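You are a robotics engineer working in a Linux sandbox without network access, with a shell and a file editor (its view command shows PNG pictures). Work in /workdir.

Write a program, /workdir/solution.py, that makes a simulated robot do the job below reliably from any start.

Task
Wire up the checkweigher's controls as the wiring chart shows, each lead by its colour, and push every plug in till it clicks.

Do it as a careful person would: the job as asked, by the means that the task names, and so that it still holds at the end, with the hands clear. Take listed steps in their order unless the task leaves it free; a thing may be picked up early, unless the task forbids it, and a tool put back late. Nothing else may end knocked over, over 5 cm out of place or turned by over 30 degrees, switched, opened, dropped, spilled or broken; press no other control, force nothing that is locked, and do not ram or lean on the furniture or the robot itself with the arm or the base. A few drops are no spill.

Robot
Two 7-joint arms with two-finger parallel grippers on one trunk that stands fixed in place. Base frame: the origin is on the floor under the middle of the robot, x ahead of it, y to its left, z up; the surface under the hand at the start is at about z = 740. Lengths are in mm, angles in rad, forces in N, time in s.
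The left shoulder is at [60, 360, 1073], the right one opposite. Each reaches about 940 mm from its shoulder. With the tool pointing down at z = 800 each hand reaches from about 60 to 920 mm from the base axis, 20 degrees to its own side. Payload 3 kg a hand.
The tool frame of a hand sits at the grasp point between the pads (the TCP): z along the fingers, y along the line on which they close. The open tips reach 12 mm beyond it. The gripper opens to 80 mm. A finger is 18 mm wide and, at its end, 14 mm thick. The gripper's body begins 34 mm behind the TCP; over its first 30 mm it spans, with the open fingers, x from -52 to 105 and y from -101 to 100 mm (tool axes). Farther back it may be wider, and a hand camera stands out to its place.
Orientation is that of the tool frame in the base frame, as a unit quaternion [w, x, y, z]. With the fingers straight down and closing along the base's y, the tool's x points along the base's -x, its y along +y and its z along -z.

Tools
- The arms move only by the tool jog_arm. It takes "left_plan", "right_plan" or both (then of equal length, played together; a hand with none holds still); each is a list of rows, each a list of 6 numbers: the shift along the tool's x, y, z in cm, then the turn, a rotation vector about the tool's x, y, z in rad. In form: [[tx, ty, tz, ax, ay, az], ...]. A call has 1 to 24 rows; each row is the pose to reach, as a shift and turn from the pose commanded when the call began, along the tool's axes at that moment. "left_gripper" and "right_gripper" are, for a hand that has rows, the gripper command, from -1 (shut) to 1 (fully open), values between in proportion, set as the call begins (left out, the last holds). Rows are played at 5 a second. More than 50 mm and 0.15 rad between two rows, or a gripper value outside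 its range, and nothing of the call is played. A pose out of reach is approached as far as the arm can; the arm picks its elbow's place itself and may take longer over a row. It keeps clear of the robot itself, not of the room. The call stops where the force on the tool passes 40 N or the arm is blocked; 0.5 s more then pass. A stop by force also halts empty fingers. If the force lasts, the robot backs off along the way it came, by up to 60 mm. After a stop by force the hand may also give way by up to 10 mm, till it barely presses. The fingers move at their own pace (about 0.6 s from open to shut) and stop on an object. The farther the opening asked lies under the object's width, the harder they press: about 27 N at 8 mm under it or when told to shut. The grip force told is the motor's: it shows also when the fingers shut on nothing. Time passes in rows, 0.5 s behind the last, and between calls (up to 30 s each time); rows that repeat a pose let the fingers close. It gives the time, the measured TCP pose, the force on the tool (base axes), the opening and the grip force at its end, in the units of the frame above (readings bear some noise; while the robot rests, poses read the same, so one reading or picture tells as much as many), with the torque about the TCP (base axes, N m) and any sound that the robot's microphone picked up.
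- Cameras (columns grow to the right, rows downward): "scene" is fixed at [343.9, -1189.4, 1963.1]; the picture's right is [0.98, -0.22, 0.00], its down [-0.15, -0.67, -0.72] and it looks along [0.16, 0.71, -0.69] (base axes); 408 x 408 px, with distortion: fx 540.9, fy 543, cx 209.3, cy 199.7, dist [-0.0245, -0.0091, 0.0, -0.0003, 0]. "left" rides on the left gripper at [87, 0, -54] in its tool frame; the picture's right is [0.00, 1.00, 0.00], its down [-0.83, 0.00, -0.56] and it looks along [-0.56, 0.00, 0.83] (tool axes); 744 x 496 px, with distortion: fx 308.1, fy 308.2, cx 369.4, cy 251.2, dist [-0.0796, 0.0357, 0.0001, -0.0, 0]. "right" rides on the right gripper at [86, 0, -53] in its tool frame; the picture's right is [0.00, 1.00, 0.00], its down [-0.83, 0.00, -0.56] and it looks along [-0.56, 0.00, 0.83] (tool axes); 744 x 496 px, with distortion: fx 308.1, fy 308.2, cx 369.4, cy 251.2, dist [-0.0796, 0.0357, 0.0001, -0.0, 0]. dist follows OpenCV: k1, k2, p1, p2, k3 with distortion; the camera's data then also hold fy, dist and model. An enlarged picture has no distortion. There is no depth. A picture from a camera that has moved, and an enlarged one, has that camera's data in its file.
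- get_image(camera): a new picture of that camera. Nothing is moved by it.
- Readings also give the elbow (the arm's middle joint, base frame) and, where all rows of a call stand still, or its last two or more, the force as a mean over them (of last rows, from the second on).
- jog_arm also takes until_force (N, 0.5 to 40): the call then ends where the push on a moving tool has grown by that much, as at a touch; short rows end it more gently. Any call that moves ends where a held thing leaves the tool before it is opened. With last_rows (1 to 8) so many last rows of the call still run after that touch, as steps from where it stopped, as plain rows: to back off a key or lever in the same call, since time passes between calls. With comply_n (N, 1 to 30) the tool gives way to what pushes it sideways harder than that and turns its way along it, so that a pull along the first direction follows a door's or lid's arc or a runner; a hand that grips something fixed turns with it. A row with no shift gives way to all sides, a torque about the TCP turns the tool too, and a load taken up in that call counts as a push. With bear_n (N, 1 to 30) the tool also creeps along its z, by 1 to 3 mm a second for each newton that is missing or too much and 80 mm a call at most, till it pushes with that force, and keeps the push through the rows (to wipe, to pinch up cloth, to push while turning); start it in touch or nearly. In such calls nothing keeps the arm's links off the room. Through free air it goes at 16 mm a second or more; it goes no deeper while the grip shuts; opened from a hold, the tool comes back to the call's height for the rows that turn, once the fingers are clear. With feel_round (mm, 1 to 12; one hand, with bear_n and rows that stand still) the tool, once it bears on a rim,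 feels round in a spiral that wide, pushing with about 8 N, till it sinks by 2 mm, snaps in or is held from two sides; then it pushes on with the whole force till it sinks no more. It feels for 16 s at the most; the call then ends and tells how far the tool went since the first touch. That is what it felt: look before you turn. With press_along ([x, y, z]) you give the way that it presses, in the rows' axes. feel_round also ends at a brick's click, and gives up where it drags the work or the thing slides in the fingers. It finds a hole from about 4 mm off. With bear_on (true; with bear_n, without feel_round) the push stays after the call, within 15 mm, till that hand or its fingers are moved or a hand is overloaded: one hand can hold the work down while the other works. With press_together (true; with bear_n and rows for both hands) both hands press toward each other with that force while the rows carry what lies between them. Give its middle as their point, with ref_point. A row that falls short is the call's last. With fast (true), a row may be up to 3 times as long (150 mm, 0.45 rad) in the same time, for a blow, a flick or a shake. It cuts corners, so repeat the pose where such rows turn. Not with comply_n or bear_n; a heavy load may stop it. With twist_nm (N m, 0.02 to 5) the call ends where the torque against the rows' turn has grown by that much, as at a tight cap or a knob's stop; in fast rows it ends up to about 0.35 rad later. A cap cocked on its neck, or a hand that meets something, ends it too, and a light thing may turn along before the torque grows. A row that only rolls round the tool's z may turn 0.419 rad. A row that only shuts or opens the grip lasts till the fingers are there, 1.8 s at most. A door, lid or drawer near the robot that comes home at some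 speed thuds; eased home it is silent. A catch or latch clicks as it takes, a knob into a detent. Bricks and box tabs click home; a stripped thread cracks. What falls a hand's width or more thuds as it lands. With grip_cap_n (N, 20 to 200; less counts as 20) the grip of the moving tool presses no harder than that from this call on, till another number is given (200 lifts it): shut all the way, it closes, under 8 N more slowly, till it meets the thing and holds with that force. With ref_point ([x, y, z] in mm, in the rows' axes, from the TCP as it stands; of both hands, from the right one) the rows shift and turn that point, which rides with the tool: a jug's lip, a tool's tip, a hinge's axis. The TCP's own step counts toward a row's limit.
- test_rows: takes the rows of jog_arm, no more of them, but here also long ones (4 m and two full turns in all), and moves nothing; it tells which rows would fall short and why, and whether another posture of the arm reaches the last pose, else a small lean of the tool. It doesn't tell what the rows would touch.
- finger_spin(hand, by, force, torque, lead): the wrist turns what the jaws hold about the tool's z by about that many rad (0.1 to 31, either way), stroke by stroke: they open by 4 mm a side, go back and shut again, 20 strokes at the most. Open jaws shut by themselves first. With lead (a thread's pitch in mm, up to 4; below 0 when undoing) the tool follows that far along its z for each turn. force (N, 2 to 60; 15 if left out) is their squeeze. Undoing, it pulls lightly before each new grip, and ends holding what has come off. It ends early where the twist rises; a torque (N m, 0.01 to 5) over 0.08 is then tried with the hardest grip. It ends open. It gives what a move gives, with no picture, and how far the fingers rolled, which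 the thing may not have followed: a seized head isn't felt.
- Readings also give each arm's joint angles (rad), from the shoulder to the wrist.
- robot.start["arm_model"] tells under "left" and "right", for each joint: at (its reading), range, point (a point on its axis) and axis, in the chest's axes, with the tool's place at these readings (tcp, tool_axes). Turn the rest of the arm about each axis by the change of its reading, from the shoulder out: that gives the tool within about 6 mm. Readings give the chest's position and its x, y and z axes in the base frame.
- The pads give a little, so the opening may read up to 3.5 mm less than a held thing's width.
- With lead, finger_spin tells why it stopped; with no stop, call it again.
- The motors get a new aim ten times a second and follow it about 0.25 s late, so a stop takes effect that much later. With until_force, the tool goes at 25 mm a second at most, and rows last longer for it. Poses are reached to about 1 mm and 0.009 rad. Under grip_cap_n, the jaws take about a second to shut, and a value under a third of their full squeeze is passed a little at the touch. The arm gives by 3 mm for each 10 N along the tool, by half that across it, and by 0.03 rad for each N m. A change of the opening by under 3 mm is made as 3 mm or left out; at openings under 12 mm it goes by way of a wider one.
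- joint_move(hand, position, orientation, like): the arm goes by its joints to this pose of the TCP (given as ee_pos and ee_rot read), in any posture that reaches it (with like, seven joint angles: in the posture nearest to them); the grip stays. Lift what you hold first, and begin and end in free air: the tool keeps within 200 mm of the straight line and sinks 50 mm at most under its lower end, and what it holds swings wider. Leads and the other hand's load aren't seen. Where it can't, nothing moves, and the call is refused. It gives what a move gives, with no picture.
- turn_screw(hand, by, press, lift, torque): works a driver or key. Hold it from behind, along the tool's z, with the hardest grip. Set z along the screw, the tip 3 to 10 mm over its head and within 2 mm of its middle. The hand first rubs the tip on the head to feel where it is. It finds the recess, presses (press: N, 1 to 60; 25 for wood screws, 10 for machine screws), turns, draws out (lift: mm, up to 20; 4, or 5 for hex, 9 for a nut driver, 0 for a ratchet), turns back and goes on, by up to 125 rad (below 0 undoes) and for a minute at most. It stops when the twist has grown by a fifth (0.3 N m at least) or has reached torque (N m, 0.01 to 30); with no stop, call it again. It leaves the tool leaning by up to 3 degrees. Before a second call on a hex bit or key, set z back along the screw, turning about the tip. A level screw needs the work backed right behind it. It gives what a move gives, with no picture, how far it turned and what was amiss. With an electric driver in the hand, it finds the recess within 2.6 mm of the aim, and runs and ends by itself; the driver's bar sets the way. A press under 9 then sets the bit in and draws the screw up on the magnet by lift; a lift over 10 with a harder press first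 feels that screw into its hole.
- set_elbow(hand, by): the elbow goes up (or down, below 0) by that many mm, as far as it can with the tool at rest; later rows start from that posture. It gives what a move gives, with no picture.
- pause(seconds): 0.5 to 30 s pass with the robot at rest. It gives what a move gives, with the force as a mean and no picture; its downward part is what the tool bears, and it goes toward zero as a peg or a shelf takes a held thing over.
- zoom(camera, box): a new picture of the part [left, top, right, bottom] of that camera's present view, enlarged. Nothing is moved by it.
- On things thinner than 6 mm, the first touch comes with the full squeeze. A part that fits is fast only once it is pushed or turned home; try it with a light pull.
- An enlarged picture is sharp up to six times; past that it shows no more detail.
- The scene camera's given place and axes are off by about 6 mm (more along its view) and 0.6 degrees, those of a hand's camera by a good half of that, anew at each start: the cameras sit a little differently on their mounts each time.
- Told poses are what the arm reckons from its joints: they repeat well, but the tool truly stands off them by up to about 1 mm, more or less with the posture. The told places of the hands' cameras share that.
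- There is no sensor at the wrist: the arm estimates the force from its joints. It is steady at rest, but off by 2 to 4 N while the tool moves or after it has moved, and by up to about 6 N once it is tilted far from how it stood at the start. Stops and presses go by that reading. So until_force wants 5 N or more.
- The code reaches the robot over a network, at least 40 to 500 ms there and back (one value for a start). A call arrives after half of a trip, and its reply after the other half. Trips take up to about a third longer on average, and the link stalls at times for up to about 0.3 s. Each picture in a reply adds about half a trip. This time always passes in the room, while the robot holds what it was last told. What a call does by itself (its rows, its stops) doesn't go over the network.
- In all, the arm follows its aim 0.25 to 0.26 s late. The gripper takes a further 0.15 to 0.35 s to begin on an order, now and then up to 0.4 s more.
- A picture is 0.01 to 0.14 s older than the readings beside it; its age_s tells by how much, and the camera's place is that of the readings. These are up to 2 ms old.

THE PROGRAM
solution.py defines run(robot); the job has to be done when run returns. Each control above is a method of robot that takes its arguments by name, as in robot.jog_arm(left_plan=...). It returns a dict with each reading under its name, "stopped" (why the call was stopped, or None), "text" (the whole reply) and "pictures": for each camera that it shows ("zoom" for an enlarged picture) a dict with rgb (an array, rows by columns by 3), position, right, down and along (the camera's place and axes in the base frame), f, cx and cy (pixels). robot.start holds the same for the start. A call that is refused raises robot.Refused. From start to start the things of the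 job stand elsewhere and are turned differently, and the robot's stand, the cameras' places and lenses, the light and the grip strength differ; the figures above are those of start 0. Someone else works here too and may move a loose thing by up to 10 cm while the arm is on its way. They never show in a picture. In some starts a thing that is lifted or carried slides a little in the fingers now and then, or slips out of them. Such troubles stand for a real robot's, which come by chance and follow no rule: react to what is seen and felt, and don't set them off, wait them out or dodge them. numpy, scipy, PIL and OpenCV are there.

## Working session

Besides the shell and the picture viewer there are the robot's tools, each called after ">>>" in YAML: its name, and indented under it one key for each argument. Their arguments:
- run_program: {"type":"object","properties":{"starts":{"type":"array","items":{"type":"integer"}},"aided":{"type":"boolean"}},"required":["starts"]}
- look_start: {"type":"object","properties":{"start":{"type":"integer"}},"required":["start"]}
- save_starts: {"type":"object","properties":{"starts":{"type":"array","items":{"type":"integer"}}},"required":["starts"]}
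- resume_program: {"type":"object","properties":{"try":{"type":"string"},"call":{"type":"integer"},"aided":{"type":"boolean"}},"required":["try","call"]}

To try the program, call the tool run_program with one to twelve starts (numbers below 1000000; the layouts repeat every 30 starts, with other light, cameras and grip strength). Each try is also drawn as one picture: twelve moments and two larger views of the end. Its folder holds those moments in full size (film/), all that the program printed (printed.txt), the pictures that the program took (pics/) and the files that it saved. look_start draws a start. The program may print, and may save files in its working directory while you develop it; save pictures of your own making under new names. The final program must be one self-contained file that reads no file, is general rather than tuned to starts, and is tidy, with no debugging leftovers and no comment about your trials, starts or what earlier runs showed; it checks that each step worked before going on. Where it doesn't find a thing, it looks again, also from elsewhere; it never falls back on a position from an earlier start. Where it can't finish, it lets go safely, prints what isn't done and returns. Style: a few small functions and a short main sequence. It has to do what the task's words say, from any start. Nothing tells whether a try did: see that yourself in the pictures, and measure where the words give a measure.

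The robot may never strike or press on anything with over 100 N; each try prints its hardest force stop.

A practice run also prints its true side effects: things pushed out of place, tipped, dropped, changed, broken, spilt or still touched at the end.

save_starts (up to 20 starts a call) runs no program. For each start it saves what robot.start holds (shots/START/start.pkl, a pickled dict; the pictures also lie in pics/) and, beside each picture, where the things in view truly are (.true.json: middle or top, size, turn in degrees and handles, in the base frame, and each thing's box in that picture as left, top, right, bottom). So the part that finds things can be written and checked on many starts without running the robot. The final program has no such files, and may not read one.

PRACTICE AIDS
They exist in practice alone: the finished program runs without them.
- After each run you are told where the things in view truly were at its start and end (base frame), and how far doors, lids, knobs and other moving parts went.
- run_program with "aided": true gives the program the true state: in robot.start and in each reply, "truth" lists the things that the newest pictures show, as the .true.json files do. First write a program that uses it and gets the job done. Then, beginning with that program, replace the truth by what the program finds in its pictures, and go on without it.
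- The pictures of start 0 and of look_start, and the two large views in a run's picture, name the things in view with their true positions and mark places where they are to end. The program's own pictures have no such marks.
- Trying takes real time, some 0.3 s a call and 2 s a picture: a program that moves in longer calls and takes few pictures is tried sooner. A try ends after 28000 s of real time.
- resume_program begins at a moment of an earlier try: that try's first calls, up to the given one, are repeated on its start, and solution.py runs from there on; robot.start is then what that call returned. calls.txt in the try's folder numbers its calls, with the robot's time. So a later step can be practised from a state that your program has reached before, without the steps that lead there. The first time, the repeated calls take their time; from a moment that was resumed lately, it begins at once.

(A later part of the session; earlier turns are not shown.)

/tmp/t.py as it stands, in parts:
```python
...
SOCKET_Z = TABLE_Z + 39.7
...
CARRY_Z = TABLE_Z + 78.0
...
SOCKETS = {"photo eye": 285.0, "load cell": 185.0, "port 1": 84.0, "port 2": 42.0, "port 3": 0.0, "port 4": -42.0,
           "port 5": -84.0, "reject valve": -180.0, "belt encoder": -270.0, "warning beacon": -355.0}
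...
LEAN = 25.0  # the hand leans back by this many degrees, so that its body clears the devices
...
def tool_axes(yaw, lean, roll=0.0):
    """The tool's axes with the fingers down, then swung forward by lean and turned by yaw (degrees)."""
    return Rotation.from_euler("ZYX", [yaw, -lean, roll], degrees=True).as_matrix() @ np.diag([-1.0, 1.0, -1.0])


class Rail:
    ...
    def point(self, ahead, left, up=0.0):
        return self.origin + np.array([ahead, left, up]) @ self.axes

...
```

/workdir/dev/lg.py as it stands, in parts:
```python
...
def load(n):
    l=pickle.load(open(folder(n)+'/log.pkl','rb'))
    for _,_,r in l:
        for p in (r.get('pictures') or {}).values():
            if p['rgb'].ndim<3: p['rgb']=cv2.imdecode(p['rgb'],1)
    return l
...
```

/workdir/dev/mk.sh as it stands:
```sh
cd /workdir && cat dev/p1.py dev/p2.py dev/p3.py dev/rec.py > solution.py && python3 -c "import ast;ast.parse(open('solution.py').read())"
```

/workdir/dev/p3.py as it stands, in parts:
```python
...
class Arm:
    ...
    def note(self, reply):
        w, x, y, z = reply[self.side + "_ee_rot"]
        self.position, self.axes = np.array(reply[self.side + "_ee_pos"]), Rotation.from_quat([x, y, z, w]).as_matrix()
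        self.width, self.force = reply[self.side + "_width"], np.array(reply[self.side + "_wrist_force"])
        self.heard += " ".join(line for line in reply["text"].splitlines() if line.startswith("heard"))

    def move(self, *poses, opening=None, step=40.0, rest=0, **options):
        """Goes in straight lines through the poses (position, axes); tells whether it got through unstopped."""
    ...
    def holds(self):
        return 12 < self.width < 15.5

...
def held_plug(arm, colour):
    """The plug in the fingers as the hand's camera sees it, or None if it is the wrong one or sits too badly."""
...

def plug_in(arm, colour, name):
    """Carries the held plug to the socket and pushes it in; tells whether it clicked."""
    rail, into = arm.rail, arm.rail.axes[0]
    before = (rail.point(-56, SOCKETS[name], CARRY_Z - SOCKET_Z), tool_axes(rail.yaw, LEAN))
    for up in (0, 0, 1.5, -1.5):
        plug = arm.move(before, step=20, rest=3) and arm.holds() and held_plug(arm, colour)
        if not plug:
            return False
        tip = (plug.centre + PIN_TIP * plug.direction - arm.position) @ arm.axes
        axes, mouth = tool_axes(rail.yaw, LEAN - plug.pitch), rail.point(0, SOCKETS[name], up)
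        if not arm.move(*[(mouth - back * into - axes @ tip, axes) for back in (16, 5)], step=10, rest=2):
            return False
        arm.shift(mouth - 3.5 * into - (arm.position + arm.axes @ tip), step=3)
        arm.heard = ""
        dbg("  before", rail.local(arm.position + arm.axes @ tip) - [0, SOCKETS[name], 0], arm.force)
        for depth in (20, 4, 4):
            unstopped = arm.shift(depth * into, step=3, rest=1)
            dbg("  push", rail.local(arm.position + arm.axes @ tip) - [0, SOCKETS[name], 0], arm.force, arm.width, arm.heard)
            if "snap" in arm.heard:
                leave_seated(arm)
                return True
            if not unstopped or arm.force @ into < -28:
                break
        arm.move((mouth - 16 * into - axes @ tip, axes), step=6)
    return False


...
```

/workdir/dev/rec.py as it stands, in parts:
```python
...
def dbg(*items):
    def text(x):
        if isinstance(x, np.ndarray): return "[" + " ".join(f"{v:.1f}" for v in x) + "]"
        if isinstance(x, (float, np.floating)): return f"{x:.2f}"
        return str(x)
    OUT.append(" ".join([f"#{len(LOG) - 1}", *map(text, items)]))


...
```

```bash
cd /workdir; cat dev/lg.py | head -30; cat > dev/cj.py <<'E'
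import sys,glob,pickle,re,numpy as np
for run in sys.argv[1:]:
  for d in sorted(glob.glob(f'/workdir/runs/{int(run):03d}_*')):
    l=pickle.load(open(d+'/log.pkl','rb'))
    for i,(n,kw,r) in enumerate(l):
        if n!='jog_arm' or i+1>=len(l): continue
        s='left' if 'left_plan' in kw else 'right'
        p=r[s+'_ee_pos']; 
        if not(12<r[s+'_width']<15.5 and abs(p[2]-818)<3): continue
        if l[i-1][0]!='jog_arm' or l[i-1][2][s+'_ee_pos'][2]>800: continue
        j=r[s+'_joint angles']
        nx=[x for x in l[i+1:i+4] if x[0]=='jog_arm']
        oor=any('out of reach' in x[2]['text'] for x in nx)
        j2=nx[0][2][s+'_joint angles']
        if abs(j[4])>1.0 or oor or abs(j2[4])>1.5: print(d.split('/')[-1],i,s,np.round(p),np.round(j[4:],2),'->',np.round(nx[0][2][s+'_ee_pos']),np.round(j2[4:],2),'OOR'*oor)
E
python3 dev/cj.py 12 14
```

```text
import pickle,sys,glob,re,numpy as np,cv2
def folder(n):
    a,_,b=str(n).partition(':')
    return glob.glob(f'/workdir/runs/{int(a):03d}_start{b or "*"}')[0]
def load(n):
    l=pickle.load(open(folder(n)+'/log.pkl','rb'))
    for _,_,r in l:
        for p in (r.get('pictures') or {}).values():
            if p['rgb'].ndim<3: p['rgb']=cv2.imdecode(p['rgb'],1)
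    return l
def cal(n):
    out={}
    for t in open(folder(n)+'/dbg.txt'):
        m=re.match(r'#\d+ cal (\w+) \[(\S+) (\S+) \S+\] (\S+) (\[.*\])',t)
        if m: out[m[1]]=((float(m[2]),float(m[3]),float(m[4])),np.array(eval(m[5])))
    return out
if __name__=='__main__':
    l=load(sys.argv[1])
    for i in range(int(sys.argv[2]),int(sys.argv[3])+1):
        n,kw,r=l[i]
        s='left' if 'left_plan' in kw else 'right'
        if n=='jog_arm':
            print(i,r['time'],len(kw[s+'_plan']),{k:v for k,v in kw.items() if 'plan' not in k},r[s+'_ee_pos'],r[s+'_wrist_force'],r[s+'_width'],(r['stopped'] or '')[:90],[t for t in r['text'].splitlines() if t.startswith('heard')],
              [(t['centre'],t['yaw'],t['tilt']) for t in r.get('truth',[]) if len(sys.argv)>4 and t['name']==sys.argv[4]+' plug'])
        else: print(i,n,kw)
012_start1 35 right [578. -67. 818.] [-1.24  0.35  1.72] -> [ 654. -200.  818.] [-1.21  0.14  1.29] 
012_start1 55 right [603.  -8. 817.] [-1.09  0.14  0.74] -> [654. -62. 818.] [-1.06  0.3   1.35] 
012_start1 78 left [520.  64. 818.] [-1.52  0.34  1.81] -> [654.  64. 818.] [-1.25  0.41  1.44] 
012_start1 98 left [576. 148. 818.] [-1.2   0.37  1.89] -> [654. 166. 818.] [-1.18  0.18  1.33] 
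012_start1 119 left [598. 218. 817.] [-1.31  0.25  1.79] -> [653.  23. 818.] [-1.09  0.4   1.4 ] 
012_start1 162 right [ 525. -218.  818.] [-1.9   0.25  1.76] -> [ 654. -290.  818.] [-1.51  0.26  1.29] 
012_start1 182 right [ 565. -127.  818.] [-1.56  0.16  0.93] -> [654. -20. 818.] [-1.39  0.63  1.48] 
012_start1 203 right [ 538. -356.  818.] [-1.97  0.2   1.59] -> [ 654. -375.  818.] [-1.54  0.25  1.12] 
012_start1 223 right [ 554. -274.  818.] [-1.68  0.1   0.82] -> [ 654. -104.  818.] [-1.57  0.63  1.49] 
012_start10 35 right [618. -28. 818.] [-1.01  0.28  1.4 ] -> [ 704. -148.  818.] [-0.9   0.21  1.08] 
012_start10 78 left [608.  96. 818.] [-1.32  0.43  1.71] -> [704. 114. 818.] [-1.21  0.41  1.27] 
012_start10 98 left [616. 194. 818.] [-1.25  0.48  1.89] -> [703. 216. 818.] [-1.24  0.28  1.19] 
012_start10 119 left [592. 331. 818.] [-1.74 -0.    1.43] -> [703. 315. 818.] [-1.19  0.19  1.  ] 
012_start10 139 left [583. 252. 818.] [-1.87 -0.38  1.31] -> [643. 160. 818.] [-1.81 -0.57  2.08] OOR
012_start10 180 right [ 602. -162.  818.] [-1.05  0.18  1.61] -> [ 702. -238.  818.] [-0.88  0.11  0.94] 
012_start11 35 right [557. -79. 818.] [-1.34  0.24  1.69] -> [ 604. -199.  818.] [-1.4   0.08  1.53] 
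012_start11 55 right [560.   5. 817.] [-1.22  0.28  1.52] -> [604. -61. 818.] [-1.18  0.28  1.52] 
012_start11 78 left [478.  41. 818.] [-1.61  0.3   1.84] -> [604.  65. 818.] [-1.34  0.38  1.59] 
012_start11 98 left [511. 144. 817.] [-1.74  0.3   1.9 ] -> [604. 165. 818.] [-1.52  0.3   1.59] 
012_start2 35 right [607. -78. 818.] [-1.2   0.26  1.51] -> [ 653. -198.  818.] [-1.22  0.13  1.32] 
012_start2 55 right [611.  -4. 818.] [-1.14  0.24  1.16] -> [653. -60. 818.] [-1.08  0.32  1.36] 
012_start2 78 left [574.  32. 817.] [-1.2   0.57  1.89] -> [653. 165. 818.] [-1.29  0.25  1.39] 
012_start2 98 left [587. -78. 817.] [-1.14  0.3   0.84] -> [654.  64. 818.] [-1.14  0.36  1.39] 
012_start2 138 left [570. 264. 820.] [-1.14 -0.22  1.4 ] -> [652. 265. 820.] [-0.97 -0.    1.04] 
012_start2 158 left [554. 203. 820.] [-1.08 -0.27  0.99] -> [653.  22. 819.] [-0.74  0.27  1.2 ] 
012_start2 181 right [ 553. -220.  818.] [-1.81  0.18  1.73] -> [ 652. -288.  819.] [-1.42  0.17  1.27] 
012_start2 201 right [ 580. -140.  819.] [-1.49  0.07  1.04] -> [651. -18. 818.] [-1.27  0.51  1.47] 
012_start3 35 right [ 583. -111.  817.] [-1.38  0.27  1.67] -> [ 653. -251.  818.] [-1.31  0.11  1.31] 
012_start3 55 right [594. -39. 818.] [-1.28  0.15  1.06] -> [ 653. -112.  818.] [-1.2   0.29  1.39] 
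012_start3 207 right [ 511. -397.  818.] [ 1.97  0.27 -1.19] -> [ 653. -426.  818.] [ 1.7   0.54 -1.26] 
012_start3 227 right [ 571. -346.  818.] [ 1.81  0.45 -1.67] -> [ 653. -155.  818.] [ 1.34  0.31 -0.52] 
012_start4 35 right [546. -80. 818.] [-1.44  0.16  1.65] -> [ 604. -201.  818.] [-1.42  0.07  1.56] 
012_start4 55 right [551.  -3. 818.] [-1.24  0.12  1.27] -> [605. -63. 818.] [-1.13  0.24  1.49] 
012_start4 78 left [511.  66. 817.] [-1.49  0.35  1.86] -> [603.  63. 818.] [-1.32  0.38  1.58] 
012_start4 139 left [560. 200. 818.] [-1.15 -0.21  1.46] -> [603.  21. 818.] [-0.79  0.2   1.31] 
012_start4 175 right [ 539. -108.  817.] [-1.51  0.34  1.84] -> [604. -21. 818.] [-1.31  0.46  1.6 ] 
012_start4 248 right [ 517. -300.  817.] [ 2.    0.12 -2.1 ] -> [ 604. -106.  818.] [ 2.17 -0.51 -1.74] 
012_start5 57 left [656. 101. 818.] [-1.21  0.47  1.62] -> [704.  38. 818.] [-1.17  0.51  1.31] 
012_start5 78 left [620. 134. 818.] [-1.3   0.39  1.69] -> [704. 264. 818.] [-1.2   0.22  1.09] 
012_start5 98 left [640.  10. 818.] [-1.16  0.27  0.65] -> [704. 163. 818.] [-1.17  0.31  1.21] 
012_start5 119 left [629. 194. 817.] [-1.36  0.19  1.48] -> [704. 121. 818.] [-1.11  0.35  1.22] 
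012_start5 139 left [646. 280. 817.] [-1.28  0.26  1.62] -> [704. 364. 818.] [-1.09  0.12  0.84] 
012_start7 35 right [ 587. -139.  818.] [-1.44  0.18  1.58] -> [ 653. -251.  818.] [-1.29  0.11  1.28] 
012_start7 55 right [598. -66. 818.] [-1.31  0.13  1.19] -> [ 653. -113.  818.] [-1.2   0.3   1.38] 
012_start7 78 left [575.   6. 818.] [-1.11  0.5   1.8 ] -> [653.  14. 818.] [-1.08  0.41  1.39] 
012_start7 98 left [548.  96. 818.] [-1.32  0.34  1.85] -> [653. 115. 818.] [-1.2   0.28  1.4 ] 
012_start7 174 right [ 538. -107.  817.] [-1.69  0.09  1.57] -> [653. -71. 817.] [-1.21  0.37  1.42] 
012_start7 194 right [ 574. -193.  817.] [-1.57  0.18  1.74] -> [ 653. -341.  818.] [-1.28  0.03  1.11] 
012_start7 215 right [ 545. -379.  818.] [-1.88  0.29  1.78] -> [ 652. -426.  819.] [-1.49  0.2   1.  ] 
012_start7 236 right [ 551. -320.  818.] [-1.87  0.05  1.15] -> [ 652. -155.  818.] [-1.56  0.51  1.47] 
012_start8 43 right [600. -54. 818.] [-1.2   0.15  1.24] -> [ 653. -149.  818.] [-1.11  0.18  1.29] 
012_start8 63 right [576.  27. 818.] [-1.15  0.23  1.28] -> [653. -12. 818.] [-1.    0.36  1.35] 
012_start8 86 left [550. 116. 818.] [-1.64  0.18  1.58] -> [654. 115. 817.] [-1.3   0.36  1.43] 
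012_start8 106 left [591. 198. 817.] [-1.46  0.32  1.78] -> [654. 216. 818.] [-1.36  0.22  1.35] 
012_start8 127 left [554. 325. 818.] [-1.96  0.05  1.55] -> [654. 316. 818.] [-1.46  0.18  1.24] 
012_start8 147 left [526. 249. 817.] [-1.99  0.04  1.35] -> [654.  72. 818.] [-1.44  0.56  1.49] 
012_start8 183 right [567. -58. 819.] [-1.25  0.17  1.52] -> [652.  32. 820.] [-0.95  0.42  1.34] 
012_start9 35 right [583. -27. 818.] [-1.14  0.31  1.59] -> [ 652. -151.  818.] [-1.1   0.16  1.3 ] 
012_start9 55 right [600.  39. 818.] [-1.02  0.18  0.86] -> [652. -13. 818.] [-0.94  0.34  1.31] 
012_start9 78 left [579. 107. 818.] [-1.42  0.36  1.74] -> [654. 114. 818.] [-1.31  0.36  1.43] 
012_start9 98 left [583. 197. 818.] [-1.41  0.35  1.86] -> [653. 215. 818.] [-1.35  0.22  1.35] 
012_start9 119 left [552. 325. 818.] [-1.73  0.42  1.93] -> [653. 315. 817.] [-1.59  0.32  1.27] 
012_start9 139 left [612. 247. 817.] [-1.66  0.32  1.46] -> [653.  72. 817.] [-1.48  0.6   1.49] 
014_start11 35 right [557. -78. 818.] [-1.34  0.24  1.69] -> [ 604. -198.  818.] [-1.4   0.08  1.53] 
014_start11 55 right [560.   6. 818.] [-1.18  0.25  1.48] -> [604. -61. 818.] [-1.13  0.25  1.49] 
014_start11 78 left [478.  41. 818.] [-1.61  0.3   1.83] -> [604.  64. 818.] [-1.34  0.38  1.59] 
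014_start11 98 left [504. 143. 818.] [-1.81  0.24  1.87] -> [604. 165. 818.] [-1.51  0.29  1.58] 
014_start11 205 right [ 554. -162.  817.] [-1.56  0.44  1.89] -> [ 604. -103.  817.] [-1.5   0.44  1.62] 
014_start11 225 right [ 535. -286.  817.] [-1.79  0.82  1.98] -> [ 604. -374.  818.] [-1.82  0.48  1.23] 
014_start12 35 right [558. -96. 818.] [-1.37  0.18  1.66] -> [ 603. -200.  818.] [-1.38  0.07  1.52] 
014_start12 55 right [546. -28. 818.] [-1.14 -0.04  1.01] -> [602. -62. 818.] [-0.96  0.17  1.39] 
014_start12 78 left [520.  33. 818.] [-1.11  0.41  1.9 ] -> [603.  64. 818.] [-1.12  0.24  1.48] 
014_start12 223 right [ 507. -276.  818.] [ 1.85  0.19 -2.11] -> [ 603. -102.  818.] [ 2.04 -0.56 -1.65] 
014_start13 35 right [582. -68. 817.] [-1.27  0.3   1.64] -> [ 653. -199.  818.] [-1.22  0.13  1.31] 
014_start13 55 right [594.  -1. 817.] [-1.1   0.13  0.87] -> [654. -61. 818.] [-1.04  0.3   1.34] 
014_start13 78 left [589.  62. 818.] [-1.29  0.38  1.68] -> [654.  64. 818.] [-1.19  0.38  1.41] 
014_start13 98 left [588. 146. 818.] [-1.34  0.32  1.77] -> [654. 165. 818.] [-1.25  0.23  1.36] 
014_start13 119 left [537. 265. 818.] [-1.75  0.47  1.94] -> [654. 264. 818.] [-1.61  0.41  1.34] 
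014_start13 139 left [566. 196. 818.] [-1.77  0.3   1.33] -> [654.  22. 817.] [-1.52  0.74  1.51] 
014_start13 162 right [ 566. -236.  817.] [-1.65  0.22  1.83] -> [ 653. -290.  818.] [-1.38  0.13  1.27] 
014_start13 182 right [ 623. -223.  817.] [-1.4  0.3  1.7] -> [654. -20. 818.] [-1.23  0.48  1.46] 
014_start13 203 right [ 531. -360.  817.] [-1.99  0.22  1.7 ] -> [ 653. -374.  817.] [-1.54  0.25  1.13] 
014_start13 223 right [ 556. -274.  818.] [-1.72  0.09  0.92] -> [ 654. -104.  818.] [-1.55  0.61  1.48] 
014_start14 35 right [ 599. -136.  818.] [-1.34  0.3   1.67] -> [ 656. -250.  818.] [-1.29  0.12  1.27] 
014_start14 55 right [616. -60. 818.] [-1.26  0.21  1.23] -> [ 656. -113.  818.] [-1.19  0.28  1.38] 
014_start14 78 left [584. -15. 818.] [-1.14  0.5   1.71] -> [654.  13. 818.] [-1.12  0.43  1.41] 
014_start14 98 left [591.  85. 818.] [-1.19  0.41  1.78] -> [654. 114. 818.] [-1.18  0.27  1.38] 
014_start14 119 left [567. 220. 818.] [-1.68  0.16  1.74] -> [654. 214. 818.] [-1.36  0.21  1.36] 
014_start14 139 left [563. 148. 818.] [-1.66  0.06  1.45] -> [654. -29. 818.] [-1.14  0.54  1.42] 
014_start14 162 right [ 565. -147.  818.] [-1.52  0.49  1.92] -> [656. -72. 819.] [-1.42  0.52  1.48] 
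014_start14 214 right [ 484. -253.  818.] [-1.97  0.45  1.8 ] -> [ 655. -154.  817.] [-1.65  0.66  1.44] 
014_start14 234 right [ 536. -286.  818.] [-1.87  1.16  2.  ] -> [ 655. -425.  817.] [-1.8   0.72  0.92] 
014_start15 35 right [554. -21. 818.] [-1.08  0.48  1.87] -> [ 652. -148.  818.] [-1.15  0.19  1.34] 
014_start15 57 left [624.  53. 818.] [-1.2   0.61  1.81] -> [654. -12. 818.] [-1.21  0.54  1.45] 
014_start15 78 left [575.  72. 818.] [-1.02  0.53  1.95] -> [654. 114. 818.] [-1.11  0.24  1.35] 
014_start15 98 left [562. 184. 817.] [-1.08  0.23  1.87] -> [654. 215. 818.] [-1.    0.04  1.14] 
014_start15 139 left [484. 234. 817.] [ 1.85  0.11 -2.25] -> [653.  72. 818.] [ 2.84 -0.58 -2.35] OOR
014_start15 159 left [522. 246. 817.] [ 1.74  0.44 -2.01] -> [653.  71. 818.] [ 1.15  0.34 -0.21] 
014_start15 182 right [551. -40. 819.] [-1.08  0.5   1.94] -> [651.  33. 819.] [-1.01  0.46  1.37] 
014_start16 57 left [643. 119. 817.] [-1.27  0.52  1.73] -> [704.  87. 817.] [-1.25  0.48  1.31] 
014_start16 78 left [592. 210. 817.] [-1.63  0.14  1.47] -> [704. 212. 818.] [-1.26  0.31  1.2 ] 
014_start16 98 left [600. 286. 818.] [-1.52  0.28  1.78] -> [704. 314. 818.] [-1.23  0.21  1.02] 
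014_start16 119 left [620. 410. 818.] [-1.33 -0.06  0.94] -> [704. 414. 818.] [-1.06  0.13  0.71] 
014_start16 139 left [619. 346. 818.] [-1.28 -0.07  0.86] -> [704. 170. 818.] [-1.08  0.26  1.16] 
014_start16 160 left [547.  87. 817.] [-1.4   0.28  1.78] -> [703. 130. 817.] [-1.08  0.3   1.21] 
014_start16 180 left [569. 102. 818.] [-1.32  0.19  1.64] -> [704. 130. 817.] [-0.98  0.27  1.15] 
014_start16 223 right [ 516. -166.  817.] [-1.72  0.52  1.94] -> [ 702. -227.  818.] [-1.49  0.49  1.24] 
014_start16 243 right [559. -94. 818.] [-1.49  0.39  0.35] -> [702.  45. 818.] [-1.49  0.87  1.37] 
014_start17 57 left [662. 116. 817.] [-1.22  0.57  1.73] -> [703.  39. 818.] [-1.19  0.53  1.31] 
014_start17 78 left [586. 153. 817.] [-1.36  0.46  1.9 ] -> [704. 266. 818.] [-1.24  0.24  1.11] 
014_start17 98 left [624.  25. 817.] [-1.18  0.25  0.57] -> [703. 166. 817.] [-1.23  0.33  1.24] 
014_start17 119 left [626. 364. 818.] [-1.45  0.03  1.42] -> [704. 366. 818.] [-1.08  0.12  0.83] 
014_start17 139 left [655. 300. 817.] [-1.21  0.03  0.88] -> [703. 123. 818.] [-1.1   0.33  1.22] 
014_start17 184 left [660. -31. 817.] [-1.02  0.75  1.74] -> [702.  81. 817.] [-1.11  0.4   1.26] 
014_start18 78 left [619. 198. 818.] [-1.26  0.07  1.44] -> [704. 214. 818.] [-0.99  0.16  1.05] 
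014_start18 98 left [633. 292. 818.] [-1.23  0.14  1.58] -> [704. 315. 818.] [-1.01  0.11  0.89] 
014_start19 57 left [646. 106. 818.] [-1.16  0.67  1.89] -> [704.  38. 818.] [-1.22  0.54  1.33] 
014_start19 78 left [624. 160. 818.] [-1.44  0.3   1.51] -> [703. 164. 818.] [-1.27  0.37  1.25] 
014_start19 98 left [613. 242. 818.] [-1.49  0.26  1.66] -> [704. 265. 818.] [-1.23  0.25  1.1 ] 
014_start19 119 left [637. 370. 818.] [-1.18 -0.01  0.65] -> [703. 365. 818.] [-1.07  0.12  0.83] 
014_start19 139 left [609. 298. 818.] [-1.32 -0.09  0.89] -> [704. 122. 818.] [-1.07  0.32  1.21] 
014_start19 164 left [572.  46. 818.] [-1.26  0.42  1.75] -> [703.  80. 818.] [-1.08  0.39  1.25] 
014_start4 35 right [546. -81. 818.] [-1.45  0.16  1.65] -> [ 604. -201.  818.] [-1.4   0.08  1.52] 
014_start4 55 right [550.  -2. 818.] [-1.18  0.09  1.24] -> [604. -63. 818.] [-1.05  0.22  1.44] 
014_start4 78 left [511.  65. 818.] [-1.5   0.36  1.87] -> [603.  63. 818.] [-1.33  0.38  1.59] 
014_start4 175 right [ 534. -118.  818.] [-1.01 -0.06  1.52] -> [604. -21. 818.] [-0.73  0.18  1.27] 
014_start4 236 right [ 521. -297.  818.] [ 1.99  0.04 -2.2 ] -> [ 605. -105.  818.] [ 2.45 -0.46 -1.96] 
014_start7 35 right [ 588. -139.  818.] [-1.43  0.19  1.58] -> [ 653. -250.  818.] [-1.29  0.11  1.28] 
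014_start7 55 right [599. -66. 818.] [-1.28  0.13  1.14] -> [ 653. -113.  818.] [-1.17  0.27  1.37] 
014_start7 78 left [575.   6. 817.] [-1.1   0.51  1.79] -> [653.  14. 818.] [-1.09  0.43  1.4 ] 
014_start7 98 left [549.  97. 818.] [-1.3   0.34  1.86] -> [653. 115. 818.] [-1.18  0.28  1.38] 
014_start7 174 right [ 538. -107.  818.] [-1.66  0.08  1.58] -> [653. -71. 818.] [-1.18  0.35  1.41] 
014_start7 194 right [ 574. -195.  818.] [-1.6   0.13  1.7 ] -> [ 653. -341.  818.] [-1.28  0.03  1.12] 
014_start7 215 right [ 545. -379.  817.] [-1.88  0.26  1.81] -> [ 652. -426.  818.] [-1.44  0.17  0.98] 
014_start7 236 right [ 552. -322.  818.] [-1.83  0.    1.15] -> [ 653. -155.  817.] [-1.51  0.47  1.45] 
014_start8 35 right [600. -54. 818.] [-1.12  0.11  1.18] -> [ 653. -149.  818.] [-1.04  0.13  1.26] 
014_start8 55 right [577.  27. 818.] [-1.03  0.16  1.16] -> [653. -11. 818.] [-0.87  0.32  1.28] 
014_start8 78 left [549. 116. 819.] [-1.64  0.18  1.57] -> [654. 114. 818.] [-1.3   0.36  1.44] 
014_start8 98 left [594. 198. 818.] [-1.44  0.31  1.78] -> [654. 216. 818.] [-1.36  0.22  1.36] 
014_start8 119 left [554. 325. 818.] [-1.96  0.06  1.55] -> [653. 316. 818.] [-1.46  0.18  1.24] 
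014_start8 139 left [532. 251. 818.] [-1.91 -0.07  1.2 ] -> [654.  73. 818.] [-1.36  0.49  1.47] 
014_start8 162 right [570. -56. 818.] [-1.04  0.03  1.3 ] -> [653.  30. 818.] [-0.74  0.36  1.22] 
```

```bash
cd /workdir; cp dev/p3.py dev/p3_v3.py; python3 - <<'E'
s=open('dev/p3.py').read()
s=s.replace('''        self.width, self.force = reply[self.side + "_width"], np.array(reply[self.side + "_wrist_force"])
''','''        self.width, self.force = reply[self.side + "_width"], np.array(reply[self.side + "_wrist_force"])
        self.joints = reply[self.side + "_joint angles"]
''')
s=s.replace('''def plug_in(arm, colour, name):
    """Carries the held plug to the socket and pushes it in; tells whether it clicked."""
    rail, into = arm.rail, arm.rail.axes[0]
    before = (rail.point(-56, SOCKETS[name], CARRY_Z - SOCKET_Z), tool_axes(rail.yaw, LEAN))
    for up in (0, 0, 1.5, -1.5):
        plug = arm.move(before, step=20, rest=3) and arm.holds() and held_plug(arm, colour)
''','''def carry(arm, name):
    """Brings the held plug in front of a socket; a wrist that could flip over on the way goes with a steeper hand."""
    goal, way = arm.rail.point(-56, SOCKETS[name], CARRY_Z - SOCKET_Z), []
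    if arm.joints[4] > 1.5 and 0 < arm.joints[5] < 0.3:
        yaw = np.degrees(np.arctan2(arm.aim_axes[1, 2], arm.aim_axes[0, 2]))
        way = [(arm.aim + share * (goal - arm.aim), tool_axes(yaw + share * (arm.rail.yaw - yaw), 5)) for share in (1 / 3, 2 / 3)]
        dbg("   ! steep route", arm.joints)
    return arm.move(*way, (goal, tool_axes(arm.rail.yaw, LEAN)), step=20, rest=3)


def plug_in(arm, colour, name):
    """Carries the held plug to the socket and pushes it in; tells whether it clicked."""
    rail, into = arm.rail, arm.rail.axes[0]
    for up in (0, 0, 1.5, -1.5):
        plug = carry(arm, name) and arm.holds() and held_plug(arm, colour)
''')
open('dev/p3.py','w').write(s)
E
sh dev/mk.sh; diff dev/p3_v3.py dev/p3.py
```

```text
17a18
>         self.joints = reply[self.side + "_joint angles"]
276a278,287
> def carry(arm, name):
>     """Brings the held plug in front of a socket; a wrist that could flip over on the way goes with a steeper hand."""
>     goal, way = arm.rail.point(-56, SOCKETS[name], CARRY_Z - SOCKET_Z), []
>     if arm.joints[4] > 1.5 and 0 < arm.joints[5] < 0.3:
>         yaw = np.degrees(np.arctan2(arm.aim_axes[1, 2], arm.aim_axes[0, 2]))
>         way = [(arm.aim + share * (goal - arm.aim), tool_axes(yaw + share * (arm.rail.yaw - yaw), 5)) for share in (1 / 3, 2 / 3)]
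>         dbg("   ! steep route", arm.joints)
>     return arm.move(*way, (goal, tool_axes(arm.rail.yaw, LEAN)), step=20, rest=3)
> 
> 
280d290
<     before = (rail.point(-56, SOCKETS[name], CARRY_Z - SOCKET_Z), tool_axes(rail.yaw, LEAN))
282c292
<         plug = arm.move(before, step=20, rest=3) and arm.holds() and held_plug(arm, colour)
---
>         plug = carry(arm, name) and arm.holds() and held_plug(arm, colour)
```

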